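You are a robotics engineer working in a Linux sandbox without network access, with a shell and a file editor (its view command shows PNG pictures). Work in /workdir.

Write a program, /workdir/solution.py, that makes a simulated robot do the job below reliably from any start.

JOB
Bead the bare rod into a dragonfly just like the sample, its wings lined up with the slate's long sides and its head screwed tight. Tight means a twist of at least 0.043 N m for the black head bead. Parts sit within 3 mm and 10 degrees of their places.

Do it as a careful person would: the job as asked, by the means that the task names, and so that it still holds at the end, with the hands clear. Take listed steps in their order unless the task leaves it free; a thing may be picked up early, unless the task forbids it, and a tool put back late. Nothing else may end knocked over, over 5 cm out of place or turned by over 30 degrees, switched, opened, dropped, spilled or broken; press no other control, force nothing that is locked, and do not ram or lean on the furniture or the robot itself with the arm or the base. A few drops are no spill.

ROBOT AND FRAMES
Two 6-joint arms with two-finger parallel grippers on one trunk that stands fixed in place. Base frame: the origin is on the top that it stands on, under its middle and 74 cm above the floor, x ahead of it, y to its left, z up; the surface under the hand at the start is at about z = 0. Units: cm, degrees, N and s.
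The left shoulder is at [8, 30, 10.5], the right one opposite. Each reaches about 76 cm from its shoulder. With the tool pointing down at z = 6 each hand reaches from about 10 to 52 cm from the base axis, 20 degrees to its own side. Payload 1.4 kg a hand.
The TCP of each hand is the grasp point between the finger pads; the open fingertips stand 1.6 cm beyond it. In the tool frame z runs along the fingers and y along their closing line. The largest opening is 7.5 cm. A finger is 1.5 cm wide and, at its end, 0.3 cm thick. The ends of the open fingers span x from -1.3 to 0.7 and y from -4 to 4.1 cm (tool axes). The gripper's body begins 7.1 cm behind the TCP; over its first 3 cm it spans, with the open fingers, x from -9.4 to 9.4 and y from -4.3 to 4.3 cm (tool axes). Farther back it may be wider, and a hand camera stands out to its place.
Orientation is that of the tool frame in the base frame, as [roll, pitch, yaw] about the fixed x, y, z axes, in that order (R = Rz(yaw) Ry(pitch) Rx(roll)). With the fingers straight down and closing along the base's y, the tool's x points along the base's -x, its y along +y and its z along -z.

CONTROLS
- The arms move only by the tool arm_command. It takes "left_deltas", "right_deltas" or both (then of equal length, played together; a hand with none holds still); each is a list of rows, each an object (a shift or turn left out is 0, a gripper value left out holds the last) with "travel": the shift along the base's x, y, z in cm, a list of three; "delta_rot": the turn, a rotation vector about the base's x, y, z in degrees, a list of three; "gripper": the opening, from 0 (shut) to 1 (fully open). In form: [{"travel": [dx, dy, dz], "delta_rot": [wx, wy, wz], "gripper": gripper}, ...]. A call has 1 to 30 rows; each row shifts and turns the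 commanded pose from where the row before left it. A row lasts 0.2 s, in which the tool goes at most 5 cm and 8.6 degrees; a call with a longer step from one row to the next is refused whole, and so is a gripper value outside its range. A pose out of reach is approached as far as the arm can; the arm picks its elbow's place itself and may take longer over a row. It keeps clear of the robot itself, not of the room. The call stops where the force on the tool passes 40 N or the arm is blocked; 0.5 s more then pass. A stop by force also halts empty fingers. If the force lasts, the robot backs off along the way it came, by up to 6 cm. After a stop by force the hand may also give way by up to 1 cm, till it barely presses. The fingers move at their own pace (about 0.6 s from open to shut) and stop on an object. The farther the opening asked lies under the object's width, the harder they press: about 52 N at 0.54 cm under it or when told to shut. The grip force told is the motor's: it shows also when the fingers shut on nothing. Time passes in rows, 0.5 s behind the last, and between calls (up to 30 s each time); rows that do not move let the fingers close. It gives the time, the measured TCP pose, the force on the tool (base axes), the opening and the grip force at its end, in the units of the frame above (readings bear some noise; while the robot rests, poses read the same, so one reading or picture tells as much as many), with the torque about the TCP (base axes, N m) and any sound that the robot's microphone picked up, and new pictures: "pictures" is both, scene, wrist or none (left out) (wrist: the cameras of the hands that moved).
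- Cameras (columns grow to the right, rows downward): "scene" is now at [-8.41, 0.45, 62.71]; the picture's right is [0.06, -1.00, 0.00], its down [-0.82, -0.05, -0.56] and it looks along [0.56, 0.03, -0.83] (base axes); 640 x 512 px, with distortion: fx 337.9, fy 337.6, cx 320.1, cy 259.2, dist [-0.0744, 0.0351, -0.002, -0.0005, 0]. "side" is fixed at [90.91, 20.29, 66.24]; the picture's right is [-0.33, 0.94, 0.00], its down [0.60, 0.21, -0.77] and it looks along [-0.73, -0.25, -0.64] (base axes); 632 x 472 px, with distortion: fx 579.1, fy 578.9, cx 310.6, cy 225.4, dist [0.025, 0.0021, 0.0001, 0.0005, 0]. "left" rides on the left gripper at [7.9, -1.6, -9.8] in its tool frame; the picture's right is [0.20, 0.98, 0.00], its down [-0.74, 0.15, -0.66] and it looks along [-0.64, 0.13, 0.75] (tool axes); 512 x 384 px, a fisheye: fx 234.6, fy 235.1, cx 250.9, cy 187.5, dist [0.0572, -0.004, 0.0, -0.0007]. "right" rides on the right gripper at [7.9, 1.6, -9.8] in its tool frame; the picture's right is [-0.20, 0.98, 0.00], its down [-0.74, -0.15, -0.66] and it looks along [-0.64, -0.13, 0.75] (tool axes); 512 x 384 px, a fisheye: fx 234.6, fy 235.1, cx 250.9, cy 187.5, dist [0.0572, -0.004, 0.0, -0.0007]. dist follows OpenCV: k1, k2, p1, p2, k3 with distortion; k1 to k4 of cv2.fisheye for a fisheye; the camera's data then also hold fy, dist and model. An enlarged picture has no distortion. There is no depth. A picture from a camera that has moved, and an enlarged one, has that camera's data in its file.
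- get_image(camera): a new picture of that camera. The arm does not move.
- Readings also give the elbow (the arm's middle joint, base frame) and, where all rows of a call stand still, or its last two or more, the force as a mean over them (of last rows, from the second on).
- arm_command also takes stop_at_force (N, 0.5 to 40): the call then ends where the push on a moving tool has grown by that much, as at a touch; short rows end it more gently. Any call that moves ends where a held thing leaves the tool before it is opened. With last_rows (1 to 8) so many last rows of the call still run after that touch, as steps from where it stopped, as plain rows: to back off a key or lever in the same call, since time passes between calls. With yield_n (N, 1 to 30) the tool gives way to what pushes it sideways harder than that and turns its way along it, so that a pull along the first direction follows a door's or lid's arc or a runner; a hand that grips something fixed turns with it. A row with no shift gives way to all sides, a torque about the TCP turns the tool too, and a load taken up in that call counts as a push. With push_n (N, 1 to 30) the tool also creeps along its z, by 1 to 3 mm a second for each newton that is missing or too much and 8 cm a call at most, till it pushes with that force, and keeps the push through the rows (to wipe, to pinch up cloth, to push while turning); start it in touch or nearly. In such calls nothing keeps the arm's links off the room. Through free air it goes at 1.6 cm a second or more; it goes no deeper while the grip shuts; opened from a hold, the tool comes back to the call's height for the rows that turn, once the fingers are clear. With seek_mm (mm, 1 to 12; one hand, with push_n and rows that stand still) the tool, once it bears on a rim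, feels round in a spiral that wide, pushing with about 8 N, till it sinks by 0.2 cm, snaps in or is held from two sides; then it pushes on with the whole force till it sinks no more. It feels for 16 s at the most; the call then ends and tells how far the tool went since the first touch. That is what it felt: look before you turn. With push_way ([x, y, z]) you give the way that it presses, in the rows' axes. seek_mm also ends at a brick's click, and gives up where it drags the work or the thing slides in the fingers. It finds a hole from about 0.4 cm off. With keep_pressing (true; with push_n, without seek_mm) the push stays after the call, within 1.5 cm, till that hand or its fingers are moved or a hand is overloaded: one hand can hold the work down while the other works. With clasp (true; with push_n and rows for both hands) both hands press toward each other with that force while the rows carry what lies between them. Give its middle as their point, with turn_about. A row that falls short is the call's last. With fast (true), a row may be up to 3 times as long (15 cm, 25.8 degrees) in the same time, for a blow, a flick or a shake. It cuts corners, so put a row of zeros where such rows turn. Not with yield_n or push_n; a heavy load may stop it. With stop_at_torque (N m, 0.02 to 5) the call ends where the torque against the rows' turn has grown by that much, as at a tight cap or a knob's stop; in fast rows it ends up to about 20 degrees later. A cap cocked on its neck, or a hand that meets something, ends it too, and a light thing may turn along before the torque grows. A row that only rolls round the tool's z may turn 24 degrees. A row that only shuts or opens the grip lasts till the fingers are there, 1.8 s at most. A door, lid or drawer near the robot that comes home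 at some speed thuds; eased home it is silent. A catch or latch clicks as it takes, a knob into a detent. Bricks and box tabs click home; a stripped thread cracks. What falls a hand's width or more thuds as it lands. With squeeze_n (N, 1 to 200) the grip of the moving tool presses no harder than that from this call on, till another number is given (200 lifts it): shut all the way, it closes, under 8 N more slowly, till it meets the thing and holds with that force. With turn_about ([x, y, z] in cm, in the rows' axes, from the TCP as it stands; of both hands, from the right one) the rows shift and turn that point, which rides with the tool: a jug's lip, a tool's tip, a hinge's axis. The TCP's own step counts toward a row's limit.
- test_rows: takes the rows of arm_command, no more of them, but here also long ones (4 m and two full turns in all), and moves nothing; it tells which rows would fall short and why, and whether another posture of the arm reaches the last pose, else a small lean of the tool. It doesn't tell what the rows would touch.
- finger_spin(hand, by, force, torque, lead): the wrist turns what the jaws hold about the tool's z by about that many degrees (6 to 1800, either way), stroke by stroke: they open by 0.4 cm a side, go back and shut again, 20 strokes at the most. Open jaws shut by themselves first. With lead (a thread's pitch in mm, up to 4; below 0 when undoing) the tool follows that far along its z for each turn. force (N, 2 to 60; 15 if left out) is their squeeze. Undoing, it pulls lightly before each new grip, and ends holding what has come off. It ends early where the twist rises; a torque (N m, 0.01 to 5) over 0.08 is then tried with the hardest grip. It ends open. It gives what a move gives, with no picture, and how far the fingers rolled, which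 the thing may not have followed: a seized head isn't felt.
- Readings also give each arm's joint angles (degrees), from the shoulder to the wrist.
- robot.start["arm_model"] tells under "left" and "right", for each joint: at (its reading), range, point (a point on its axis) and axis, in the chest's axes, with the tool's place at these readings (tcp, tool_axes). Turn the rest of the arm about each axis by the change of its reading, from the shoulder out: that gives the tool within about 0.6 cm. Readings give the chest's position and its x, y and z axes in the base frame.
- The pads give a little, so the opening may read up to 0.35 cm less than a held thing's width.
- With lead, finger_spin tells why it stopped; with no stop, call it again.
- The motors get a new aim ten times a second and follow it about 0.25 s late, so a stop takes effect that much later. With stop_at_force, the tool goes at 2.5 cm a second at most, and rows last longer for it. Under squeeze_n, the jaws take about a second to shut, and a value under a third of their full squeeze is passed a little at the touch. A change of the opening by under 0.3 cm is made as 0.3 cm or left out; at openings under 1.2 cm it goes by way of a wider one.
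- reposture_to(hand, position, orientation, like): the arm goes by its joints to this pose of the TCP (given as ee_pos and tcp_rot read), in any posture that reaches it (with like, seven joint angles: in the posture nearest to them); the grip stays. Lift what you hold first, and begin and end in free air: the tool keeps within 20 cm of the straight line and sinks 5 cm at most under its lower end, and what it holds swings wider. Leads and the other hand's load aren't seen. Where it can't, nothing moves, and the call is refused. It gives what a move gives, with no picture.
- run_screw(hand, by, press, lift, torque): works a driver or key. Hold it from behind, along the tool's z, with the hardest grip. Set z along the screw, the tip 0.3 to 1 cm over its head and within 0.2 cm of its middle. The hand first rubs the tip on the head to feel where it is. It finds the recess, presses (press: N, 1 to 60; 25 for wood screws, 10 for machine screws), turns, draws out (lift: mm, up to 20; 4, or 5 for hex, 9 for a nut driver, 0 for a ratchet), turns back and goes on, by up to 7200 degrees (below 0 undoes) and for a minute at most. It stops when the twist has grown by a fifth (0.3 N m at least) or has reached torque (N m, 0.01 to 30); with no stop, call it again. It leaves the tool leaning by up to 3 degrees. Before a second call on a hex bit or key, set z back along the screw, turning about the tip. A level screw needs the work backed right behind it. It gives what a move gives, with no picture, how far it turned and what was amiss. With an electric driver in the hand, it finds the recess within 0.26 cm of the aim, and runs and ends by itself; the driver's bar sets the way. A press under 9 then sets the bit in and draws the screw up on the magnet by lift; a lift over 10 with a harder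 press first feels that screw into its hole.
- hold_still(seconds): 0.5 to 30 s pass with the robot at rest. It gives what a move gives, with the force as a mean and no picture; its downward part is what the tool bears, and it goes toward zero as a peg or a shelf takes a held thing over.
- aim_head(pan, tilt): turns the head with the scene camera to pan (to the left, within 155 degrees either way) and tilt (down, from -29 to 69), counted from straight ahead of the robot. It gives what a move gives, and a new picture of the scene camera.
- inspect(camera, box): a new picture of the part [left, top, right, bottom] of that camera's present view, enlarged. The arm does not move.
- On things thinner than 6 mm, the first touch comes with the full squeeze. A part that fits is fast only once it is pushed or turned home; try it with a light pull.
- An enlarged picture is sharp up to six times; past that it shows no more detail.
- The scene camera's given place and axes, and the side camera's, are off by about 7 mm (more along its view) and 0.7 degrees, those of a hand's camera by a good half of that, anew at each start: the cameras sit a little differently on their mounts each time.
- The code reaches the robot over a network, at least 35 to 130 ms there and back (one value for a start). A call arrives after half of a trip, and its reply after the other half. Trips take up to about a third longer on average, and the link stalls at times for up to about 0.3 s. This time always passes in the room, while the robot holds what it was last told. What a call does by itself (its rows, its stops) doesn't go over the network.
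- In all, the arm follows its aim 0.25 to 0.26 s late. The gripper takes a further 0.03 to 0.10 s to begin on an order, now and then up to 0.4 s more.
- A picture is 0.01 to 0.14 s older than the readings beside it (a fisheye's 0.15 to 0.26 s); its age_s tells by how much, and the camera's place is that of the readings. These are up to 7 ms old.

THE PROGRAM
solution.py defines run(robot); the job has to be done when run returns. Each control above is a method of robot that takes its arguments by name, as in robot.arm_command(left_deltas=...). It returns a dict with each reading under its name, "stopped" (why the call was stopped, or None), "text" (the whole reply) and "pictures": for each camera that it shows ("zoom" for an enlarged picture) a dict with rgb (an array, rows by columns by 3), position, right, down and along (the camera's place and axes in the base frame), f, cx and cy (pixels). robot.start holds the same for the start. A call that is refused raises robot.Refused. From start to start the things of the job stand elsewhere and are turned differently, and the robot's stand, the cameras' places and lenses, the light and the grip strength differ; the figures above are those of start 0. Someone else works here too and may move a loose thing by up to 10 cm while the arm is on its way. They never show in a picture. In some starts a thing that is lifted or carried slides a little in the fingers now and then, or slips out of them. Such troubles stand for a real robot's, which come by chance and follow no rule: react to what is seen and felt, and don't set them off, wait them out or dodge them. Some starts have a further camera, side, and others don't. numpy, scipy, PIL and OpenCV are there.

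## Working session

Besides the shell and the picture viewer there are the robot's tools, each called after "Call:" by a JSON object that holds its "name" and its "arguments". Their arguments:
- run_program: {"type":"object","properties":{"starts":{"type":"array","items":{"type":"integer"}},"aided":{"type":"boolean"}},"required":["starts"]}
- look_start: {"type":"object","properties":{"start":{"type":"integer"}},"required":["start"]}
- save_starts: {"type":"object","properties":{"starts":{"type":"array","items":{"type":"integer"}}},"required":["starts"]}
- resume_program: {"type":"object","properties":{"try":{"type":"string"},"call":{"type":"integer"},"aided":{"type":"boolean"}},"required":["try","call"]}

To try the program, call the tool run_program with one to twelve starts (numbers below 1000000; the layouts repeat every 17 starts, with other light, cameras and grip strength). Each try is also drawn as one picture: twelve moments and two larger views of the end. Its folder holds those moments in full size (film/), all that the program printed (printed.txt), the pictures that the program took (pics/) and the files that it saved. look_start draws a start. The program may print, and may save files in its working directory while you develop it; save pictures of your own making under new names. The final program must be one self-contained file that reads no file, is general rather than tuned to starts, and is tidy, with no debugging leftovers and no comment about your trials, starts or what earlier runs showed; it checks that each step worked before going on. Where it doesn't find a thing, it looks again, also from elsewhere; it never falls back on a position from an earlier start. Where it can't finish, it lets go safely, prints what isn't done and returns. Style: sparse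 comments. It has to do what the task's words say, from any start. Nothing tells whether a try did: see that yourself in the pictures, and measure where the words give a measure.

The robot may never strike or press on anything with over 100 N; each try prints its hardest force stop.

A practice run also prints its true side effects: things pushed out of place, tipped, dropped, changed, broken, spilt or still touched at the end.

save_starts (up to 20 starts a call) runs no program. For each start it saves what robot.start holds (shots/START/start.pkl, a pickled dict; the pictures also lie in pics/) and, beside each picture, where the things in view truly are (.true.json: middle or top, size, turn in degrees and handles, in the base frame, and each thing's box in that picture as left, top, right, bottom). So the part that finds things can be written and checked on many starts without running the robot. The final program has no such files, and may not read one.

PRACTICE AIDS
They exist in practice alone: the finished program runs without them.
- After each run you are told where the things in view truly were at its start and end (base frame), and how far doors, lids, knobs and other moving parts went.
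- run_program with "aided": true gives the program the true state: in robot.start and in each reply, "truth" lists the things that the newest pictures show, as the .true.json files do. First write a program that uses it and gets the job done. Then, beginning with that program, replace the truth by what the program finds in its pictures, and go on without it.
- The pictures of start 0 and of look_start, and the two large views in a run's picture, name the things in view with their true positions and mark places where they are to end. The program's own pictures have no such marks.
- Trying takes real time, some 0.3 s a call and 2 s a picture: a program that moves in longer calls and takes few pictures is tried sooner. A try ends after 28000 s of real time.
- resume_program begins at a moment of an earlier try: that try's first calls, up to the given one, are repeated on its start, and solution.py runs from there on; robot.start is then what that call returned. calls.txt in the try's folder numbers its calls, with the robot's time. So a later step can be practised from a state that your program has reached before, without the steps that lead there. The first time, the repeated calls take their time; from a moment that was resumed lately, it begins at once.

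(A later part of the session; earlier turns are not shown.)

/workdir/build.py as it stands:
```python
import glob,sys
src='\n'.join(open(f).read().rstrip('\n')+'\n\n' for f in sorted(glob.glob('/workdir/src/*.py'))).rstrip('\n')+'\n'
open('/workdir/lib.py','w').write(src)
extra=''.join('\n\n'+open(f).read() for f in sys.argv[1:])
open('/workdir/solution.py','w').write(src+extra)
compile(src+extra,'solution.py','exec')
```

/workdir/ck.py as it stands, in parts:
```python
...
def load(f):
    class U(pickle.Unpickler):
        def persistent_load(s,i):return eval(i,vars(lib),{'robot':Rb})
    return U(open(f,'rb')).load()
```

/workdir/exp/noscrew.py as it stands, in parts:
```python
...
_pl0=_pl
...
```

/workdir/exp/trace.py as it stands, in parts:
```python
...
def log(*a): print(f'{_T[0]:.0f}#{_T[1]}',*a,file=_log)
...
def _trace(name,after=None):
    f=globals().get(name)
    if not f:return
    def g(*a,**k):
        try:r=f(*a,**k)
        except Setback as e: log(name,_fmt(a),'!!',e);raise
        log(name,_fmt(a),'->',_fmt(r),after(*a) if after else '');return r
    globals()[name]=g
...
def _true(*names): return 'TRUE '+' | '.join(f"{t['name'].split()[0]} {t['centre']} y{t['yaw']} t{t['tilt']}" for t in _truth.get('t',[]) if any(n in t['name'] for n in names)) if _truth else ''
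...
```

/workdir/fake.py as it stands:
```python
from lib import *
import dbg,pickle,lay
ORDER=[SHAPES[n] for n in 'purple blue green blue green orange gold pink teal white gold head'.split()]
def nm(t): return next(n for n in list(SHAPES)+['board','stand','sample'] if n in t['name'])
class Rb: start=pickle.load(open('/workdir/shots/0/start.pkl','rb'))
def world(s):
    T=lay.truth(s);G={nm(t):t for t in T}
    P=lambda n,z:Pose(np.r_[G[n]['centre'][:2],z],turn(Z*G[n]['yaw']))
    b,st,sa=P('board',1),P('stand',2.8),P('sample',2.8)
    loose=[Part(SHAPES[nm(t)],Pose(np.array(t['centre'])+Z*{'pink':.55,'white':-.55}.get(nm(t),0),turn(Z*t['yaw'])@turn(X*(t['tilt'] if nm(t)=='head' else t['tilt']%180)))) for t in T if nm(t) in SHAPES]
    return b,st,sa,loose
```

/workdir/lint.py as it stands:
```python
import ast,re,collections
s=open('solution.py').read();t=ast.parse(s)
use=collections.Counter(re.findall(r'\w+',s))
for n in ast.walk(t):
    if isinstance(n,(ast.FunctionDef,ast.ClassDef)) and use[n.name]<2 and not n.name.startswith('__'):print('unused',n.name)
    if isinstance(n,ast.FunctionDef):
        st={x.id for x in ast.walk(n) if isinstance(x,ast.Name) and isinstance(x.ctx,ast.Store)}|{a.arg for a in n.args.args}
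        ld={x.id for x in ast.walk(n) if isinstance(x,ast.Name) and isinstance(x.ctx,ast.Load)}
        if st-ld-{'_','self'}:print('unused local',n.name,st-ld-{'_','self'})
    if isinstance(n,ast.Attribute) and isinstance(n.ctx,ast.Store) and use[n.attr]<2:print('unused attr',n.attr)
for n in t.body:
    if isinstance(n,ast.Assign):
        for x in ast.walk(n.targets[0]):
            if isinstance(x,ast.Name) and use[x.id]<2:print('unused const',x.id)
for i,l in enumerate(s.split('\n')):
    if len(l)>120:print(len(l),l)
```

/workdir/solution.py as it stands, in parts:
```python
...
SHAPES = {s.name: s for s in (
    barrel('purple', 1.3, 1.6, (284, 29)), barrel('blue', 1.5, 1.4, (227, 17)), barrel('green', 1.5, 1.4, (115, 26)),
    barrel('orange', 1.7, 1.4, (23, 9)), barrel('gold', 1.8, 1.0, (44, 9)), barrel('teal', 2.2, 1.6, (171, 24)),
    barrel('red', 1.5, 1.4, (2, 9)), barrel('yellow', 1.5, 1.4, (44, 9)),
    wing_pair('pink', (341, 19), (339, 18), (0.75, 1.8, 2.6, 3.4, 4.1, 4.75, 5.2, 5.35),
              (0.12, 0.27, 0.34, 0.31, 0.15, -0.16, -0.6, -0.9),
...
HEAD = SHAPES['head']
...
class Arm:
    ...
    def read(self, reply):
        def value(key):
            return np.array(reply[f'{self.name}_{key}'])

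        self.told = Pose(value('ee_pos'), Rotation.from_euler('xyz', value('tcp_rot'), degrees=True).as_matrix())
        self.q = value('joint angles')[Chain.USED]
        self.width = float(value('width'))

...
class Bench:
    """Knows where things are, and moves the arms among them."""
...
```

Call:
{"name": "run_program", "arguments": {"starts": [218,150,220,214,213,217,216,212,215,136], "aided": true}}

```text
start 218: the program ran to its end; ended at 220 s after 112 calls; force stops 0; side effects: none; picture: runs/039_start218/film.png
truly, at the start (base frame, cm): slate rod stand middle [37.5, 5.5, 9.5], turned 0.0 degrees; purple bead middle [33.9, 13.3, 1.8], turned -33.0 degrees; blue bead middle [31.9, 23.0, 0.7], turned 138.0 degrees; green bead middle [15.6, -9.8, 0.7], turned 128.0 degrees; blue bead middle [12.0, 9.8, 1.7], turned -131.0 degrees; green bead middle [67.8, 4.1, 1.7], turned -59.0 degrees; orange bead middle [36.7, 18.9, 1.7], turned -121.0 degrees; gold spacer bead middle [19.6, 6.4, 1.5], turned -44.0 degrees; pink wing pair middle [18.0, 21.4, 1.7], turned 21.0 degrees; large teal bead middle [12.0, 5.9, 1.8], turned 102.0 degrees; white wing pair middle [20.5, 16.0, 3.5], turned 0.0 degrees; gold spacer bead middle [64.4, 8.8, 1.5], turned 40.0 degrees; black head bead middle [35.0, -1.0, 2.0], turned 87.0 degrees; sample dragonfly middle [54.0, 15.5, 10.2], turned 0.0 degrees; cream bead board middle [37.5, 6.5, 1.5], turned 0.0 degrees; yellow bead middle [54.0, 4.0, 1.7], turned 0.0 degrees
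truly, at the end (base frame, cm): slate rod stand middle [37.5, 5.5, 9.5], turned 0.0 degrees; purple bead middle [33.9, 13.3, 1.8], turned -33.0 degrees; blue bead middle [31.9, 23.0, 0.7], turned 138.0 degrees; green bead middle [37.5, 5.5, 3.5], turned -167.0 degrees; blue bead middle [12.0, 9.8, 1.7], turned -131.0 degrees; green bead middle [37.5, 5.5, 4.9], turned -54.0 degrees; orange bead middle [36.7, 18.9, 1.7], turned -121.0 degrees; gold spacer bead middle [19.6, 6.4, 1.5], turned -45.0 degrees; pink wing pair middle [18.0, 21.4, 1.7], turned 21.0 degrees; large teal bead middle [12.0, 5.9, 1.8], turned 102.0 degrees; white wing pair middle [20.5, 16.0, 3.5], turned 0.0 degrees; gold spacer bead middle [64.4, 8.8, 1.5], turned 40.0 degrees; black head bead middle [35.0, -1.0, 2.0], turned 87.0 degrees; cream bead board middle [37.5, 6.5, 1.5], turned 0.0 degrees; red bead middle [22.0, -1.5, 1.7], turned 0.0 degrees; yellow bead middle [54.0, 4.0, 1.7], turned 0.0 degrees
cut at [219.5, 112] done 2 725

start 150: the program ran to its end; ended at 383 s after 164 calls; force stops 0; side effects: none; picture: runs/039_start150/film.png
truly, at the start (base frame, cm): slate rod stand middle [37.5, 5.5, 9.5], turned 0.0 degrees; purple bead middle [33.9, 13.3, 1.8], turned -33.0 degrees; blue bead middle [31.9, 23.0, 0.7], turned 138.0 degrees; green bead middle [15.6, -9.8, 0.7], turned 128.0 degrees; blue bead middle [12.0, 9.8, 1.7], turned -131.0 degrees; green bead middle [67.8, 4.1, 1.7], turned -59.0 degrees; orange bead middle [36.7, 18.9, 1.7], turned -121.0 degrees; gold spacer bead middle [19.6, 6.4, 1.5], turned -44.0 degrees; pink wing pair middle [18.0, 21.4, 1.7], turned 21.0 degrees; large teal bead middle [12.0, 5.9, 1.8], turned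 102.0 degrees; white wing pair middle [20.5, 16.0, 3.5], turned 0.0 degrees; gold spacer bead middle [64.4, 8.8, 1.5], turned 40.0 degrees; black head bead middle [35.0, -1.0, 2.0], turned 87.0 degrees; sample dragonfly middle [54.0, 15.5, 10.2], turned 0.0 degrees; cream bead board middle [37.5, 6.5, 1.5], turned 0.0 degrees; yellow bead middle [54.0, 4.0, 1.7], turned 0.0 degrees
truly, at the end (base frame, cm): slate rod stand middle [37.5, 5.5, 9.5], turned 0.0 degrees; purple bead middle [33.9, 13.3, 1.8], turned -33.0 degrees; blue bead middle [31.9, 23.0, 0.7], turned 138.0 degrees; green bead middle [15.6, -9.8, 0.7], turned 128.0 degrees; blue bead middle [12.0, 9.8, 1.7], turned -131.0 degrees; green bead middle [32.5, -14.1, 0.7], turned -150.0 degrees; orange bead middle [36.7, 18.9, 1.7], turned -121.0 degrees; gold spacer bead middle [19.6, 6.4, 1.5], turned -45.0 degrees; pink wing pair middle [18.0, 21.4, 1.7], turned 21.0 degrees; large teal bead middle [12.0, 5.9, 1.8], turned 102.0 degrees; white wing pair middle [20.5, 16.0, 3.5], turned 0.0 degrees; gold spacer bead middle [64.4, 8.8, 1.5], turned 40.0 degrees; black head bead middle [35.0, -1.0, 2.0], turned 87.0 degrees; red bead middle [22.0, -1.5, 1.7], turned 0.0 degrees; cream bead board middle [37.5, 6.5, 1.5], turned 0.0 degrees; yellow bead middle [54.0, 4.0, 1.7], turned 0.0 degrees
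cut at [383.1, 164] done 0 1152

start 220: the program ran to its end; ended at 210 s after 117 calls; force stops 0; side effects: none; picture: runs/039_start220/film.png
truly, at the start (base frame, cm): slate rod stand middle [39.9, 6.1, 9.5], turned -3.0 degrees; purple bead middle [54.4, 9.1, 1.8], turned 5.0 degrees; blue bead middle [23.8, 7.7, 1.7], turned 54.0 degrees; green bead middle [23.2, -7.3, 0.7], turned 92.0 degrees; blue bead middle [14.1, 3.4, 1.7], turned 146.0 degrees; green bead middle [37.9, -1.2, 1.7], turned -42.0 degrees; orange bead middle [38.0, 13.4, 1.7], turned -20.0 degrees; gold spacer bead middle [48.3, 9.1, 1.5], turned 18.0 degrees; pink wing pair middle [30.7, 9.2, 2.2], turned 104.0 degrees; large teal bead middle [32.1, -3.9, 1.8], turned 69.0 degrees; white wing pair middle [23.5, 17.5, 3.5], turned -3.0 degrees; gold spacer bead middle [69.1, -1.7, 1.5], turned -39.0 degrees; black head bead middle [60.3, -8.0, 2.0], turned -163.0 degrees; sample dragonfly middle [56.9, 15.3, 10.2], turned -3.0 degrees; cream bead board middle [40.0, 7.1, 1.5], turned -3.0 degrees; yellow bead middle [56.3, 3.8, 1.7], turned -3.0 degrees
truly, at the end (base frame, cm): slate rod stand middle [39.9, 6.1, 9.5], turned -3.0 degrees; purple bead middle [54.4, 9.1, 1.8], turned 5.0 degrees; blue bead middle [23.8, 7.7, 1.7], turned 54.0 degrees; green bead middle [23.2, -7.3, 0.7], turned 92.0 degrees; blue bead middle [14.1, 3.4, 1.7], turned 146.0 degrees; green bead middle [37.9, -1.2, 1.7], turned -42.0 degrees; orange bead middle [38.0, 13.4, 1.7], turned -20.0 degrees; gold spacer bead middle [39.9, 6.2, 3.3], turned 21.0 degrees; pink wing pair middle [30.7, 9.2, 2.2], turned 104.0 degrees; large teal bead middle [32.1, -3.9, 1.8], turned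 69.0 degrees; white wing pair middle [23.5, 17.5, 3.5], turned -3.0 degrees; gold spacer bead middle [39.9, 6.1, 4.3], turned 0.0 degrees; black head bead middle [60.3, -8.0, 2.0], turned -163.0 degrees; red bead middle [24.1, -0.1, 1.7], turned -3.0 degrees; cream bead board middle [40.0, 7.1, 1.5], turned -3.0 degrees; yellow bead middle [56.3, 3.8, 1.7], turned -3.0 degrees
cut at [209.6, 117] done 2 663

start 214: the program ran to its end; ended at 149 s after 97 calls; force stops 0; side effects: none; picture: runs/039_start214/film.png
truly, at the start (base frame, cm): slate rod stand middle [37.5, 5.5, 9.5], turned 0.0 degrees; purple bead middle [36.1, 20.6, 1.8], turned -37.0 degrees; blue bead middle [29.9, 15.6, 1.7], turned -123.0 degrees; green bead middle [18.7, -12.1, 0.7], turned 9.0 degrees; blue bead middle [14.1, 4.0, 1.7], turned -58.0 degrees; green bead middle [67.6, 8.0, 1.7], turned 75.0 degrees; orange bead middle [28.4, 3.4, 1.7], turned -87.0 degrees; gold spacer bead middle [37.9, 12.5, 1.5], turned -178.0 degrees; pink wing pair middle [20.5, 10.5, 2.4], turned 0.0 degrees; large teal bead middle [55.9, -5.3, 1.8], turned -107.0 degrees; white wing pair middle [20.5, 16.0, 3.5], turned 0.0 degrees; gold spacer bead middle [32.7, -9.3, 0.5], turned -55.0 degrees; black head bead middle [45.2, -11.1, 1.0], turned -33.0 degrees; sample dragonfly middle [54.0, 15.5, 10.2], turned 0.0 degrees; cream bead board middle [37.5, 6.5, 1.5], turned 0.0 degrees; yellow bead middle [54.0, 4.0, 1.7], turned 0.0 degrees
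truly, at the end (base frame, cm): slate rod stand middle [37.5, 5.5, 9.5], turned 0.0 degrees; purple bead middle [37.5, 5.5, 5.2], turned -47.0 degrees; blue bead middle [29.9, 15.6, 1.7], turned -123.0 degrees; green bead middle [18.7, -12.1, 0.7], turned 9.0 degrees; blue bead middle [14.1, 4.0, 1.7], turned -58.0 degrees; green bead middle [67.6, 8.0, 1.7], turned 75.0 degrees; orange bead middle [28.4, 3.4, 1.7], turned -87.0 degrees; gold spacer bead middle [37.9, 12.5, 1.5], turned -178.0 degrees; pink wing pair middle [20.5, 10.5, 2.4], turned 0.0 degrees; large teal bead middle [37.6, 5.5, 3.6], turned -71.0 degrees; white wing pair middle [20.5, 16.0, 3.5], turned 0.0 degrees; gold spacer bead middle [32.7, -9.3, 0.5], turned -55.0 degrees; black head bead middle [45.2, -11.1, 1.0], turned -33.0 degrees; red bead middle [22.0, -1.5, 1.7], turned 0.0 degrees; cream bead board middle [37.5, 6.5, 1.5], turned 0.0 degrees; sample dragonfly middle [54.0, 15.5, 10.2], turned 0.0 degrees
cut at [148.4, 97] done 2 467

start 213: the program ran to its end; ended at 140 s after 90 calls; force stops 0; side effects: none; picture: runs/039_start213/film.png
truly, at the start (base frame, cm): slate rod stand middle [37.5, 5.5, 9.5], turned 0.0 degrees; purple bead middle [40.8, 12.6, 1.8], turned 51.0 degrees; blue bead middle [40.5, 18.7, 1.7], turned -61.0 degrees; green bead middle [35.1, -7.5, 1.7], turned -48.0 degrees; blue bead middle [8.1, 12.5, 1.7], turned -81.0 degrees; green bead middle [58.6, -3.3, 1.7], turned 166.0 degrees; orange bead middle [46.5, 5.4, 1.7], turned 72.0 degrees; gold spacer bead middle [21.4, 18.8, 1.5], turned 80.0 degrees; pink wing pair middle [23.5, 23.0, 1.2], turned 179.0 degrees; large teal bead middle [30.4, -9.2, 1.1], turned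 -35.0 degrees; white wing pair middle [20.5, 16.0, 3.5], turned 0.0 degrees; gold spacer bead middle [25.6, -9.4, 0.5], turned -103.0 degrees; black head bead middle [47.3, 0.5, 2.0], turned 114.0 degrees; sample dragonfly middle [54.0, 15.5, 10.2], turned 0.0 degrees; cream bead board middle [37.5, 6.5, 1.5], turned 0.0 degrees; yellow bead middle [54.0, 4.0, 1.7], turned 0.0 degrees
truly, at the end (base frame, cm): slate rod stand middle [37.5, 5.5, 9.5], turned 0.0 degrees; purple bead middle [37.6, 5.5, 5.2], turned 103.0 degrees; blue bead middle [40.5, 18.7, 1.7], turned -61.0 degrees; green bead middle [35.1, -7.5, 1.7], turned -48.0 degrees; blue bead middle [8.1, 12.5, 1.7], turned -81.0 degrees; green bead middle [58.6, -3.3, 1.7], turned 167.0 degrees; orange bead middle [46.5, 5.4, 1.7], turned 72.0 degrees; gold spacer bead middle [21.4, 18.8, 1.5], turned 80.0 degrees; pink wing pair middle [23.5, 23.0, 1.2], turned 179.0 degrees; large teal bead middle [37.5, 5.5, 3.6], turned 14.0 degrees; white wing pair middle [20.5, 16.0, 3.5], turned 0.0 degrees; gold spacer bead middle [25.6, -9.4, 0.5], turned -103.0 degrees; black head bead middle [47.3, 0.5, 2.0], turned 114.0 degrees; red bead middle [22.0, -1.5, 1.7], turned 0.0 degrees; cream bead board middle [37.5, 6.5, 1.5], turned 0.0 degrees; sample dragonfly middle [54.0, 15.5, 10.2], turned 0.0 degrees
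cut at [139.8, 90] done 2 482

start 217: the program ran to its end; ended at 149 s after 92 calls; force stops 0; side effects: none; picture: runs/039_start217/film.png
truly, at the start (base frame, cm): slate rod stand middle [38.6, 4.5, 9.5], turned 0.0 degrees; purple bead middle [59.6, 8.2, 1.8], turned 88.0 degrees; blue bead middle [42.7, 23.8, 0.7], turned -150.0 degrees; green bead middle [21.5, -12.0, 0.7], turned 63.0 degrees; blue bead middle [26.8, -5.4, 1.7], turned 42.0 degrees; green bead middle [62.1, 2.7, 1.7], turned -18.0 degrees; orange bead middle [28.2, 5.4, 1.7], turned -130.0 degrees; gold spacer bead middle [32.6, 18.5, 1.5], turned -175.0 degrees; pink wing pair middle [35.6, 12.1, 2.2], turned 168.0 degrees; large teal bead middle [36.0, -4.3, 1.8], turned -127.0 degrees; white wing pair middle [21.7, 15.1, 3.5], turned 0.0 degrees; gold spacer bead middle [30.8, -4.2, 1.5], turned -11.0 degrees; black head bead middle [40.7, -5.9, 2.0], turned 101.0 degrees; sample dragonfly middle [55.2, 14.3, 10.2], turned 0.0 degrees; cream bead board middle [38.6, 5.5, 1.5], turned 0.0 degrees; yellow bead middle [55.1, 2.8, 1.7], turned 0.0 degrees
truly, at the end (base frame, cm): slate rod stand middle [38.6, 4.4, 9.5], turned 0.0 degrees; purple bead middle [38.6, 4.4, 5.2], turned 35.0 degrees; blue bead middle [42.7, 23.8, 0.7], turned -150.0 degrees; green bead middle [21.5, -12.0, 0.7], turned 63.0 degrees; blue bead middle [26.8, -5.4, 1.7], turned 42.0 degrees; green bead middle [62.1, 2.7, 1.7], turned -18.0 degrees; orange bead middle [28.2, 5.4, 1.7], turned -130.0 degrees; gold spacer bead middle [32.6, 18.5, 1.5], turned -175.0 degrees; pink wing pair middle [35.6, 12.1, 2.2], turned 168.0 degrees; large teal bead middle [38.6, 4.5,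 3.6], turned -131.0 degrees; white wing pair middle [21.7, 15.1, 3.5], turned 0.0 degrees; gold spacer bead middle [30.8, -4.2, 1.5], turned -11.0 degrees; black head bead middle [40.7, -5.9, 2.0], turned 101.0 degrees; cream bead board middle [38.6, 5.5, 1.5], turned 0.0 degrees; red bead middle [23.1, -2.5, 1.7], turned 0.0 degrees; yellow bead middle [55.1, 2.8, 1.7], turned 0.0 degrees
cut at [148.5, 92] done 2 509

start 216: the program ran to its end; ended at 186 s after 126 calls; force stops 0; side effects: none; picture: runs/039_start216/film.png
truly, at the start (base frame, cm): slate rod stand middle [39.9, 5.3, 9.5], turned 0.0 degrees; purple bead middle [46.9, 12.4, 1.8], turned -116.0 degrees; blue bead middle [36.4, 17.5, 1.7], turned -91.0 degrees; green bead middle [16.3, -5.1, 1.7], turned 14.0 degrees; blue bead middle [25.2, -8.0, 1.7], turned 63.0 degrees; green bead middle [53.6, -7.7, 1.7], turned -25.0 degrees; orange bead middle [31.1, 7.8, 1.7], turned 161.0 degrees; gold spacer bead middle [17.8, 1.5, 1.5], turned 118.0 degrees; pink wing pair middle [22.9, 10.3, 2.4], turned 0.0 degrees; large teal bead middle [37.0, -7.3, 1.8], turned -108.0 degrees; white wing pair middle [22.9, 15.8, 3.5], turned 0.0 degrees; gold spacer bead middle [57.8, -2.0, 1.5], turned -132.0 degrees; black head bead middle [41.9, -2.7, 2.0], turned 0.0 degrees; sample dragonfly middle [56.4, 15.2, 10.2], turned 0.0 degrees; cream bead board middle [39.9, 6.3, 1.5], turned 0.0 degrees; yellow bead middle [56.4, 3.7, 1.7], turned 0.0 degrees
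truly, at the end (base frame, cm): slate rod stand middle [39.9, 5.3, 9.5], turned 0.0 degrees; purple bead middle [39.9, 5.3, 5.2], turned -140.0 degrees; blue bead middle [36.4, 17.5, 1.7], turned -91.0 degrees; green bead middle [16.3, -5.1, 1.7], turned 14.0 degrees; blue bead middle [25.2, -8.0, 1.7], turned 63.0 degrees; green bead middle [53.6, -7.7, 1.7], turned -25.0 degrees; orange bead middle [31.1, 7.8, 1.7], turned 161.0 degrees; gold spacer bead middle [17.8, 1.5, 1.5], turned 118.0 degrees; pink wing pair middle [22.9, 10.3, 2.4], turned 0.0 degrees; large teal bead middle [39.9, 5.3, 3.6], turned -84.0 degrees; white wing pair middle [22.9, 15.8, 3.5], turned 0.0 degrees; gold spacer bead middle [57.8, -2.0, 1.5], turned -132.0 degrees; black head bead middle [41.9, -2.7, 2.0], turned 0.0 degrees; red bead middle [24.4, -1.7, 1.7], turned 0.0 degrees; cream bead board middle [39.9, 6.3, 1.5], turned 0.0 degrees; sample dragonfly middle [56.4, 15.2, 10.2], turned 0.0 degrees
cut at [186.1, 126] done 2 651

start 212: the program ran to its end; ended at 191 s after 115 calls; force stops 0; side effects: none; picture: runs/039_start212/film.png
truly, at the start (base frame, cm): slate rod stand middle [37.5, 5.5, 9.5], turned 0.0 degrees; purple bead middle [57.1, 4.2, 1.8], turned -143.0 degrees; blue bead middle [20.2, 2.3, 1.7], turned -113.0 degrees; green bead middle [14.1, -2.0, 1.7], turned -82.0 degrees; blue bead middle [31.1, -4.8, 1.7], turned 133.0 degrees; green bead middle [47.4, -3.8, 1.7], turned 31.0 degrees; orange bead middle [48.2, 8.1, 1.7], turned 5.0 degrees; gold spacer bead middle [32.1, 16.7, 1.5], turned 67.0 degrees; pink wing pair middle [38.7, 21.1, 1.7], turned 127.0 degrees; large teal bead middle [15.8, -7.3, 1.8], turned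 -92.0 degrees; white wing pair middle [20.5, 16.0, 3.5], turned 0.0 degrees; gold spacer bead middle [37.6, -6.1, 1.5], turned 100.0 degrees; black head bead middle [54.4, -4.1, 2.0], turned 156.0 degrees; sample dragonfly middle [54.0, 15.5, 10.2], turned 0.0 degrees; cream bead board middle [37.5, 6.5, 1.5], turned 0.0 degrees; yellow bead middle [54.0, 4.0, 1.7], turned 0.0 degrees
truly, at the end (base frame, cm): slate rod stand middle [37.6, 5.4, 9.5], turned 0.0 degrees; purple bead middle [37.5, 5.5, 5.2], turned -138.0 degrees; blue bead middle [20.2, 2.3, 1.7], turned -113.0 degrees; green bead middle [14.1, -2.0, 1.7], turned -82.0 degrees; blue bead middle [31.1, -4.8, 1.7], turned 133.0 degrees; green bead middle [47.4, -3.8, 1.7], turned 31.0 degrees; orange bead middle [48.2, 8.1, 1.7], turned 5.0 degrees; gold spacer bead middle [32.1, 16.7, 1.5], turned 67.0 degrees; pink wing pair middle [38.7, 21.1, 1.7], turned 127.0 degrees; large teal bead middle [37.6, 5.5, 3.6], turned -33.0 degrees; white wing pair middle [20.5, 16.0, 3.5], turned 0.0 degrees; gold spacer bead middle [37.6, -6.1, 1.5], turned 100.0 degrees; black head bead middle [54.4, -4.1, 2.0], turned 156.0 degrees; red bead middle [22.0, -1.5, 1.7], turned 0.0 degrees; cream bead board middle [37.5, 6.5, 1.5], turned 0.0 degrees; sample dragonfly middle [54.0, 15.5, 10.2], turned 0.0 degrees
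cut at [190.5, 115] done 2 724

start 215: the program ran to its end; ended at 158 s after 99 calls; force stops 0; side effects: none; picture: runs/039_start215/film.png
truly, at the start (base frame, cm): slate rod stand middle [43.2, 4.9, 9.5], turned 2.0 degrees; purple bead middle [62.1, 8.0, 1.8], turned -154.0 degrees; blue bead middle [46.7, 17.1, 1.7], turned 39.0 degrees; green bead middle [14.2, 11.3, 1.7], turned -71.0 degrees; blue bead middle [23.2, -8.7, 1.7], turned -174.0 degrees; green bead middle [41.8, -13.4, 0.7], turned -179.0 degrees; orange bead middle [36.8, 12.4, 1.7], turned -146.0 degrees; gold spacer bead middle [21.0, 23.0, 0.5], turned -115.0 degrees; pink wing pair middle [38.8, 21.2, 1.7], turned -144.0 degrees; large teal bead middle [52.9, -2.0, 1.8], turned -174.0 degrees; white wing pair middle [25.9, 14.8, 3.5], turned 2.0 degrees; gold spacer bead middle [32.6, -8.1, 1.5], turned -129.0 degrees; black head bead middle [64.2, -10.1, 1.0], turned 10.0 degrees; sample dragonfly middle [59.4, 15.4, 10.2], turned 2.0 degrees; cream bead board middle [43.1, 5.9, 1.5], turned 2.0 degrees; red bead middle [27.9, -2.6, 1.7], turned 2.0 degrees
truly, at the end (base frame, cm): slate rod stand middle [43.2, 4.9, 9.5], turned 2.0 degrees; purple bead middle [43.2, 4.9, 5.2], turned -168.0 degrees; blue bead middle [46.7, 17.1, 1.7], turned 39.0 degrees; green bead middle [14.2, 11.3, 1.7], turned -71.0 degrees; blue bead middle [23.2, -8.7, 1.7], turned -174.0 degrees; green bead middle [41.8, -13.4, 0.7], turned -179.0 degrees; orange bead middle [36.8, 12.4, 1.7], turned -146.0 degrees; gold spacer bead middle [21.0, 23.0, 0.5], turned -115.0 degrees; pink wing pair middle [38.8, 21.2, 1.7], turned -144.0 degrees; large teal bead middle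 [43.2, 4.9, 3.6], turned 163.0 degrees; white wing pair middle [25.9, 14.8, 3.5], turned 2.0 degrees; gold spacer bead middle [32.6, -8.1, 1.5], turned -129.0 degrees; black head bead middle [64.2, -10.1, 1.0], turned 10.0 degrees; red bead middle [27.9, -2.6, 1.7], turned 2.0 degrees; cream bead board middle [43.1, 5.9, 1.5], turned 2.0 degrees; sample dragonfly middle [59.4, 15.4, 10.2], turned 2.0 degrees
cut at [158.3, 99] done 2 520

start 136: the program ran to its end; ended at 163 s after 96 calls; force stops 0; side effects: none; picture: runs/039_start136/film.png
truly, at the start (base frame, cm): slate rod stand middle [37.5, 5.5, 9.5], turned 0.0 degrees; purple bead middle [34.8, 16.5, 1.8], turned -140.0 degrees; blue bead middle [30.2, 15.1, 1.7], turned 86.0 degrees; green bead middle [15.2, -8.9, 0.7], turned 28.0 degrees; blue bead middle [20.8, -9.1, 0.7], turned -78.0 degrees; green bead middle [30.1, -5.1, 1.7], turned 141.0 degrees; orange bead middle [28.3, 9.4, 1.7], turned -74.0 degrees; gold spacer bead middle [30.6, 23.4, 0.5], turned 61.0 degrees; pink wing pair middle [20.5, 10.5, 2.4], turned 0.0 degrees; large teal bead middle [11.3, 6.5, 1.8], turned 95.0 degrees; white wing pair middle [20.5, 16.0, 3.5], turned 0.0 degrees; gold spacer bead middle [57.0, -9.4, 0.5], turned -136.0 degrees; black head bead middle [49.8, -7.9, 2.0], turned 129.0 degrees; sample dragonfly middle [54.0, 15.5, 10.2], turned 0.0 degrees; cream bead board middle [37.5, 6.5, 1.5], turned 0.0 degrees; yellow bead middle [54.0, 4.0, 1.7], turned 0.0 degrees
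truly, at the end (base frame, cm): slate rod stand middle [37.5, 5.5, 9.5], turned 0.0 degrees; purple bead middle [37.5, 5.5, 5.2], turned -142.0 degrees; blue bead middle [30.2, 15.1, 1.7], turned 86.0 degrees; green bead middle [15.2, -8.9, 0.7], turned 28.0 degrees; blue bead middle [20.8, -9.1, 0.7], turned -78.0 degrees; green bead middle [30.1, -5.1, 1.7], turned 141.0 degrees; orange bead middle [28.3, 9.4, 1.7], turned -74.0 degrees; gold spacer bead middle [30.6, 23.4, 0.5], turned 61.0 degrees; pink wing pair middle [20.5, 10.5, 2.4], turned 0.0 degrees; large teal bead middle [37.5, 5.5, 3.6], turned 64.0 degrees; white wing pair middle [20.5, 16.0, 3.5], turned 0.0 degrees; gold spacer bead middle [57.0, -9.4, 0.5], turned -136.0 degrees; black head bead middle [49.8, -7.9, 2.0], turned 129.0 degrees; red bead middle [22.0, -1.5, 1.7], turned 0.0 degrees; cream bead board middle [37.5, 6.5, 1.5], turned 0.0 degrees; sample dragonfly middle [54.0, 15.5, 10.2], turned 0.0 degrees
cut at [163.0, 96] done 2 572
```

```bash
cd /workdir && grep -c clear_tip runs/039_*/log.txt | tr '\n' ' '; grep -v " sink " runs/039_start150/log.txt | cut -c1-210 | tail -32; cat > exp/res213.py <<'E'
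import glob
_t0=[0];_pl0=_pl
def _pl(self,*a,**k):
    if time.time()-_t0[0]>700:raise KeyboardInterrupt
    return _pl0(self,*a,**k)
_ap=add_part
def add_part(b):
    if b.done>=9:raise KeyboardInterrupt
    _ap(b)
_trace('clear_tip',lambda b:_true('teal','stand'))
_bi=Bench.__init__
def _init(s,r):
    _bi(s,r);s.order=[SHAPES[n] for n in 'purple blue green blue green orange gold pink teal white gold'.split()]+[HEAD];s.done=s.tried=8
Bench.__init__=_init
_PP=sorted(glob.glob('/workdir/runs/038_start213/pics/00[1-4]_zoom.png'))
class _Stub:
    def inspect(s,**k):return {'pictures':{'zoom':dbg.load(_PP.pop(0))}}
_cal=Arm.calibrate
def _calib(s):
    r,w,s.robot,s.width=s.robot,s.width,_Stub(),7.5;log('cal',_cal(s));s.robot,s.width=r,w
Arm.calibrate=_calib
class _W:
    def __init__(s,r):
        s.r=r;s.start=dict(pickle.load(open(glob.glob('/workdir/shots/*/start.pkl')[0],'rb')));s.start.update({k:v for k,v in r.hold_still(seconds=0.5).items() if v is not None})
        s.start['pictures']={c:r.get_image(camera=c)['pictures'][c] for c in('left','right')}
    def __getattr__(s,n):return getattr(s.r,n)
_run2=run
def run(robot):
    _t0[0]=time.time()
    try:_run2(_W(robot))
    except KeyboardInterrupt:print('cut at',_T,'done',_B[0].done,round(time.time()-_t0[0]))
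E
ls runs/038_start213/pics/00[1-4]_zoom.png shots/*/start.pkl | head -6; python build.py exp/trace.py exp/res213.py; mkdir -p /tmp/x && cd /tmp/x && python -c "exec(open('/workdir/solution.py').read());print('ok',len(_PP))"
```

```text
runs/039_start136/log.txt:0 runs/039_start150/log.txt:0 runs/039_start212/log.txt:0 runs/039_start213/log.txt:0 runs/039_start214/log.txt:0 runs/039_start215/log.txt:0 runs/039_start216/log.txt:0 runs/039_start217/log.txt:0 runs/039_start218/log.txt:0 runs/039_start220/log.txt:0 80#30 come_to_rest  -> None [ 23.3  72.2  16.3  39.5  91.7 -63.9]
80#32 examine L green[68.12  3.02  1.64]z[0. 0. 1.]x0s1.27 -> [67.2   2.68  2.06]z[0.02 0.01 1.  ]x-0 TRUE green [15.6, -9.8, 0.7] y128.0 t180 | green [67.8, 4.1, 1.7] y-59.0 t0
111#43 slide_closer  D(-3.2 l [70.77  4.56  5.71]z[ 0.72 -0.31 -0.62]x83 [-5.87 -8.7   0.  ]) -> None TRUE green [15.6, -9.8, 0.7] y128.0 t180 | green [67.8, 4.1, 1.7] y-59.0 t0
118#57 survey [37.74  5.43  1.  ]z[0. 0. 1.]x-0 [37.6   4.42  2.8 ]z[0. 0. 1.]x-0 ['gr', 'gr', 'pu', 'bl', 'bl', 'or', 'go', 'pi', 'te', 'wh', 'go', 'he'] pink[18.5 20.8  1.9]t0s1.4 gold[19.9  5.4  1.4]t0s1.4 p
118#57 choose_grasp  green[68.05  1.8   1.65]z[-0.  0.  1.]x0s1.28 -> G(9.6 l green az-24 t50 sl0 w3.2) 
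158#60 come_to_rest  -> None [ 24.3  71.9  20.1  37.1  88.4 -76. ]
158#62 examine L green[68.05  1.8   1.65]z[-0.  0.  1.]x0s1.28 -> [68.43  0.89  2.52]z[ 0.06 -0.02  1.  ]x-0 TRUE green [15.6, -9.8, 0.7] y128.0 t180 | green [67.7, 2.9, 1.7] y-57.0 t0
174#67 slide_closer  D(-3.4 l [70.67  2.41  5.96]z[ 0.69 -0.38 -0.62]x71 [-5.79 -6.89  0.  ]) -> None TRUE green [15.6, -9.8, 0.7] y128.0 t180 | green [67.7, 2.9, 1.7] y-57.0 t0
183#81 survey [37.73  5.4   1.  ]z[0. 0. 1.]x-0 [37.59  4.38  2.8 ]z[0. 0. 1.]x-0 ['gr', 'gr', 'pu', 'bl', 'bl', 'or', 'go', 'pi', 'te', 'wh', 'go', 'he'] pink[18.4 20.8  1.9]t0s1.4 gold[19.9  5.3  1.4]t0s1.4 p
183#81 choose_grasp  green[68.13  0.55  1.66]z[0.81 0.59 0.  ]x-54s1.09 -> G(18.7 l green az24 t49 sl-24 w2.5) 
222#84 come_to_rest  -> None [26.  69.  25.3 28.  96.2 69.1]
222#86 examine R green[68.13  0.55  1.66]z[0.81 0.59 0.  ]x-54s1.09 -> [68.7   1.87  2.14]z[0.74 0.67 0.05]x-43 TRUE green [15.6, -9.8, 0.7] y128.0 t180 | green [67.8, 1.7, 1.7] y-49.0 t90
247#95 slide_closer  D(-3.4 r [68.91  3.33  5.94]z[ 0.81  0.26 -0.53]x122 [ -3.31 -11.54   0.  ]) -> None TRUE green [15.6, -9.8, 0.7] y128.0 t180 | green [67.8, 1.7, 1.7] y-49.0 t90
253#109 survey [37.73  5.47  1.  ]z[0. 0. 1.]x-0 [37.58  4.45  2.8 ]z[0. 0. 1.]x-0 ['gr', 'gr', 'pu', 'bl', 'bl', 'or', 'go', 'pi', 'te', 'wh', 'go', 'he'] pink[18.4 20.8  1.9]t0s1.4 gold[19.9  5.4  1.4]t0s1.4 
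253#109 choose_grasp  green[67.56 -1.73  1.67]z[-0.5   0.87  0.  ]x30s0.99 -> G(24.0 r green az22 t48 sl15 w2.5) 
293#112 come_to_rest  -> None [22.1 65.3 33.1 30.2 93.7 93.3]
293#114 examine R green[67.56 -1.73  1.67]z[-0.5   0.87  0.  ]x30s0.99 -> [67.86 -0.34  2.4 ]z[-0.49  0.87 -0.03]x31 TRUE green [15.6, -9.8, 0.7] y128.0 t180 | green [67.2, -0.6, 1.7] y30.0 t90
312#120 slide_closer  D(-3.1 r [69.83 -0.71  6.2 ]z[ 0.75  0.23 -0.62]x107 [-5.64 -2.05  0.  ]) -> None TRUE green [15.6, -9.8, 0.7] y128.0 t180 | green [67.2, -0.6, 1.7] y30.0 t90
318#134 survey [37.73  5.47  1.  ]z[0. 0. 1.]x-0 [37.59  4.45  2.8 ]z[0. 0. 1.]x-0 ['gr', 'gr', 'pu', 'bl', 'bl', 'or', 'go', 'pi', 'te', 'wh', 'go', 'he'] pink[18.5 20.8  1.9]t0s1.4 gold[19.9  5.4  1.4]t0s1.4 
318#134 choose_grasp  green[ 15.89 -10.86   0.62]z[ 0. -0.  1.]x-0s1.25 -> G(1.9 l green az-100 t35 sl0 w3.2) 
318#134 choose_grasp  green[65.93 -2.49  1.67]z[-0.33  0.94  0.  ]x19s0.90 -> G(19.5 r green az19 t47 sl0 w3.2) 
335#136 come_to_rest  -> None [25.5 58.2 44.6 32.8 94.5  4.8]
335#138 examine R green[65.93 -2.49  1.67]z[-0.33  0.94  0.  ]x19s0.90 -> [66.54 -1.34  1.9 ]z[-0.36  0.93 -0.03]x22 TRUE green [15.6, -9.8, 0.7] y128.0 t180 | green [65.6, -1.4, 1.7] y-160.0 t90
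349#148 close_in R green [66.54 -1.34  1.9 ]z[-0.36  0.93  0.  ]x21 [-0.72 -0.25  1.07]z[ 0.69  0.24 -0.68]x-161 -> [67.25 -1.27  2.07]z[-0.36  0.93  0.  ]x21 corner [67.04 -1.    1.56] miss [0.56 0.37 0.18] er
356#152 look_at_load R -> None green[ 0.27 -0.09  1.35]z[ 0.02  1.   -0.02]x179s1.00 w1.39
362#154 look_at_load R -> None green[ 0.31 -0.08  1.32]z[ 0.02  1.   -0.02]x179s1.00 w1.39
367#157 touch_down R 2.50 -> True 
372#160 set_down  R -> None 
372#160 choose_grasp  green[ 15.89 -10.86   0.62]z[ 0. -0.  1.]x-0s1.25 -> G(1.9 l green az-100 t35 sl0 w3.2) 
372#160 choose_grasp  green[ 33.97 -14.01   0.78]z[-0.51  0.86 -0.  ]x31s1.00 -> G(11.0 l green az-59 t35 sl0 w3.2) 
383#162 come_to_rest  -> None [55.4 30.1 88.8 29.8 89.6 -1.4]
383#164 examine L green[ 33.97 -14.01   0.78]z[-0.51  0.86 -0.  ]x31s1.00 -> [ 32.53 -15.84   1.14]z[-0.51  0.86  0.01]x31 TRUE green [15.6, -9.8, 0.7] y128.0 t180 | green [32.5, -14.1, 0.7] y-150.0 t90
runs/038_start213/pics/001_zoom.png
runs/038_start213/pics/002_zoom.png
runs/038_start213/pics/003_zoom.png
runs/038_start213/pics/004_zoom.png
shots/0/start.pkl
shots/1/start.pkl
ok 4
```

Call:
{"name": "resume_program", "arguments": {"try": "038_start213", "call": 398, "aided": true}}

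```text
start 213: the program ran to its end; ended at 768 s after 54 calls; force stops 0; side effects: none; picture: runs/040_start213/film.png
truly, at the start (base frame, cm): slate rod stand middle [37.5, 5.5, 9.5], turned 0.0 degrees; purple bead middle [40.8, 12.6, 1.8], turned 51.0 degrees; blue bead middle [40.5, 18.7, 1.7], turned -61.0 degrees; green bead middle [35.1, -7.5, 1.7], turned -48.0 degrees; blue bead middle [8.1, 12.5, 1.7], turned -81.0 degrees; green bead middle [58.6, -3.3, 1.7], turned 166.0 degrees; orange bead middle [46.5, 5.4, 1.7], turned 72.0 degrees; gold spacer bead middle [21.4, 18.8, 1.5], turned 80.0 degrees; pink wing pair middle [23.5, 23.0, 1.2], turned 179.0 degrees; large teal bead middle [30.4, -9.2, 1.1], turned -35.0 degrees; white wing pair middle [20.5, 16.0, 3.5], turned 0.0 degrees; gold spacer bead middle [25.6, -9.4, 0.5], turned -103.0 degrees; black head bead middle [47.3, 0.5, 2.0], turned 114.0 degrees; sample dragonfly middle [54.0, 15.5, 10.2], turned 0.0 degrees; cream bead board middle [37.5, 6.5, 1.5], turned 0.0 degrees; yellow bead middle [54.0, 4.0, 1.7], turned 0.0 degrees
truly, at the end (base frame, cm): slate rod stand middle [37.5, 5.5, 9.5], turned 0.0 degrees; purple bead middle [37.5, 5.5, 3.6], turned 65.0 degrees; blue bead middle [37.5, 5.5, 7.9], turned -76.0 degrees; green bead middle [37.5, 5.5, 6.5], turned -55.0 degrees; blue bead middle [37.5, 5.4, 5.1], turned -59.0 degrees; green bead middle [37.5, 5.5, 9.3], turned 169.0 degrees; orange bead middle [37.5, 5.5, 10.6], turned 89.0 degrees; gold spacer bead middle [21.4, 18.8, 1.5], turned 80.0 degrees; pink wing pair middle [37.5, 5.5, 12.4], turned 179.0 degrees; large teal bead middle [37.5, 5.5, 14.3], turned -8.0 degrees; white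 wing pair middle [20.5, 16.0, 3.5], turned 0.0 degrees; gold spacer bead middle [37.5, 5.5, 11.8], turned 179.0 degrees; black head bead middle [47.3, 0.5, 2.0], turned 114.0 degrees; cream bead board middle [37.5, 6.5, 1.5], turned 0.0 degrees; red bead middle [22.0, -1.5, 1.7], turned 0.0 degrees; sample dragonfly middle [54.0, 15.5, 10.2], turned 0.0 degrees
Setback: the fingers have lost the teal bead.
cut at [767.9, 51] done 9 227
```

```bash
cd /workdir && python build.py && python lint.py; cut -c1-240 runs/040_start213/log.txt; cut -c1-170 runs/040_start213/moves.txt | sed -n 1,16p; grep -n "class\|def " fake.py sim.py | head -40
```

```text
0#0 cal True
0#0 cal True
706#15 survey [38.12  6.3   1.  ]z[0. 0. 1.]x-0 [37.98  5.28  2.8 ]z[0. 0. 1.]x-0 ['pu', 'bl', 'gr', 'bl', 'gr', 'or', 'go', 'pi', 'te', 'wh', 'go', 'he'] gold[22.1 18.7  1.5]t0s1.3 red[22.6 -1.7  1.7]t0s1.3 yellow[54.6  3.8  1.7]t0s1.3 whi
716#17 shows_threaded  L -> False TRUE slate [37.5, 5.5, 9.5] y0.0 t0 | pink [37.5, 5.5, 12.4] y179.0 t0 | large [37.2, 5.6, 18.3] y17.0 t26 | white [20.5, 16.0, 3.5] y0.0 t0
724#20 shows_threaded  R -> False TRUE slate [37.5, 5.5, 9.5] y0.0 t0 | pink [37.5, 5.5, 12.4] y179.0 t0 | large [37.2, 5.6, 18.3] y17.0 t26 | white [20.5, 16.0, 3.5] y0.0 t0
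734#24 choose_grasp  teal[37.65  5.37 18.22]z[-0.42  0.11  0.9 ]x1s1.00 -> G(7.7 l teal az-15 t35 sl0 w3.9) 
737#27 examine L teal[37.65  5.37 18.22]z[-0.42  0.11  0.9 ]x1s1.00 -> [37.33  5.66 18.32]z[-0.43  0.14  0.89]x1 TRUE large [37.2, 5.6, 18.3] y17.0 t26
746#31 sink l 0.68 b-0.15 got 0.68 r39 sink_to
746#32 close_in L teal [37.33  5.66 18.32]z[-0.43  0.14  0.89]x1 [-0.51  0.14  1.19]z[ 0.55 -0.15 -0.82]x165 -> [37.24  5.56 18.28]z[-0.43  0.14  0.89]x1 corner [37.2   5.79 17.86] miss [0.05 0.08 0.06] err [0. 0. 0. 0. 0. 0. 0. 0. 0.]
753#35 look_at_load L !! the fingers have lost the teal bead
753#35 clear_tip  !! the fingers have lost the teal bead
758#49 survey [38.13  6.41  1.  ]z[0. 0. 1.]x-0 [37.99  5.38  2.8 ]z[0. 0. 1.]x-0 ['pu', 'bl', 'gr', 'bl', 'gr', 'or', 'go', 'pi', 'te', 'wh', 'go', 'he'] yellow[54.6  3.9  1.7]t0s1.3 gold[22.1 18.8  1.4]t0s1.3 red[22.6 -1.6  1.6]t0s1.3 whi
768#51 shows_threaded  L -> True TRUE slate [37.5, 5.5, 9.5] y0.0 t0 | pink [37.5, 5.5, 12.4] y179.0 t0 | large [37.5, 5.5, 14.3] y-8.0 t0 | white [20.5, 16.0, 3.5] y0.0 t0
703#1 r park/follow/_play q [-11.3 -50.5 114.8  66.1  89.3  -0.7] q-aim [ 0.3  0.8 -0.3 -0.2  0.5  0.3] c [ 23.01 -33.24  22.83] w 7.5 f [1. 3. 0.] dm [ 0.02  0.02 -0.  ]
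705#2 l park/follow/_play q [-12.2 -50.6 115.1  66.4  88.7  -2.2] q-aim [-0.7  0.7  0.1  0.1 -0.1 -1.2] c [22.82 33.42 22.61] w 7.5 f [ 2.  0. -1.] dm [0.   0.02 0.02]
716#16 l travel/follow/_play q [ 48.6 -16.9 104.6  57.6 104.5  19.9] q-aim [-0.3 -0.3 -0.3  0.1 -0.4 -0.8] c [27.44 10.07 19.09] w 7.5 f [-1.  1. -1.] dm [0.02 0.03 0.03]
720#18 l travel/follow/_play q [-10.4 -51.7 115.   66.2  90.   -0.6] q-aim [ 1.1 -0.4 -0.  -0.1  1.2  0.4] c [22.72 33.1  22.98] w 7.5 f [-1.  1.  1.] dm [ 0.02 -0.01 -0.
724#19 r travel/follow/_play q [ 63.9  -2.3  96.6  48.8 116.7  30.5] q-aim [-0.2  0.6 -0.1 -0.1 -0.5 -0.4] c [27.65  0.85 18.5 ] w 7.5 f [ 1.  1. -1.] dm [ 0.    0.03 -0.
729#22 r travel/follow/_play q [-11.7 -51.5 114.6  66.7  87.9  -1.6] q-aim [-0.1 -0.2 -0.5  0.4 -0.9 -0.6] c [ 22.62 -32.89  23.06] w 7.5 f [-1. -2. -2.] dm [-0.01  0.04 
734#23 l travel/follow/_play q [ 48.7 -15.4 104.5  57.8 104.6  21. ] q-aim [-0.2  1.2 -0.4  0.3 -0.3  0.3] c [27.47  9.8  18.41] w 7.5 f [2. 0. 0.] dm [-0.   -0.01  0.04]
737#25 l travel/follow/_play q [ 42.2   6.8  77.5  64.2 104.9  22.7] q-aim [ 0.  -0.1  0.6 -0.1 -0.1  0.1] c [36.25  6.4  20.86] w 4.54 f [-2.  0. -2.] dm [ 0.06  0.03 -0
739#28 l glide/follow/_play q [ 42.    5.2  84.1  56.4 104.9  22.1] q-aim [-0.  -0.5  0.1 -0.5 -0.1 -0.3] c [37.1   5.8  19.38] w 3.94 f [ 0. -1.  0.] dm [ 0.01 -0.01  0.
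744#29 l close_in/settle/_play q [ 41.8   5.9  84.8  56.2 104.8  22.2] q-aim [-0.2  0.4 -0.   0.  -0.2 -0.2] c [37.13  5.93 18.53] w 3.94 f [ 1. -1.  0.] dm [0.01 0.03 0.
746#31 l _sink/sink/_play q [ 41.9   6.9  84.7  56.3 104.8  22.2] q-aim [ 0.1 -0.  -0.1  0.1  0.   0. ] c [37.2   5.79 17.86] w 3.94 f [-0.  1. -1.] dm [ 0.03  0.03 -0.04
749#33 l pick/grip/_play q [ 41.8   6.9  84.7  56.3 104.8  22.2] q-aim [ 0.  -0.  -0.1  0.1  0.   0. ] c [37.21  5.8  17.87] w 0.0 f [ 0.  0. -1.] dm [-0.01 -0.02 -0.03]
751#34 l glide/follow/_play q [ 41.9   7.7  80.6  59.7 104.8  22.2] q-aim [ 0.1 -0.1  0.3 -0.2 -0.1 -0. ] c [37.16  5.8  19.27] w 0.0 f [-2.  2. -4.] dm [0.   0.02 0.02]
753#35 l glide/follow/_play q [ 41.9   5.8  77.4  64.4 104.8  22.3] q-aim [-0.1 -0.4  0.1 -0.1 -0.1 -0.1] c [36.11  6.72 21.58] w 0.0 f [ 1. -0.  1.] dm [-0.01  0.02  0.0
757#36 l travel/follow/_play q [-12.1 -52.  114.4  66.7  88.6  -1.1] q-aim [-0.6 -0.7 -0.6  0.4 -0.2 -0.1] c [22.5  33.16 23.3 ] w 0.0 f [-0. -2.  0.] dm [ 0.01 -0.   -0.
768#50 l travel/follow/_play q [ 42.8 -17.7 106.7  55.3  97.1   9.7] q-aim [-0.6  1.1  0.  -0.5 -0.6 -0.6] c [28.38 11.16 18.38] w 7.48 f [ 2. -2.  2.] dm [-0.    0.    0
fake.py:4:def nm(t): return next(n for n in list(SHAPES)+['board','stand','sample'] if n in t['name'])
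fake.py:5:class Rb: start=pickle.load(open('/workdir/shots/0/start.pkl','rb'))
fake.py:6:def world(s):
sim.py:4:class V:
sim.py:5:    def __init__(s,pose):s.pose=pose
sim.py:6:class Robot:
sim.py:7:    class Refused(Exception):pass
sim.py:8:    def __init__(s,n):
sim.py:11:    def arm_command(s,**k):
sim.py:37:def locate(view,shape,guess,*a):
sim.py:42:def survey(b):
sim.py:49:def mg(b,a):
```

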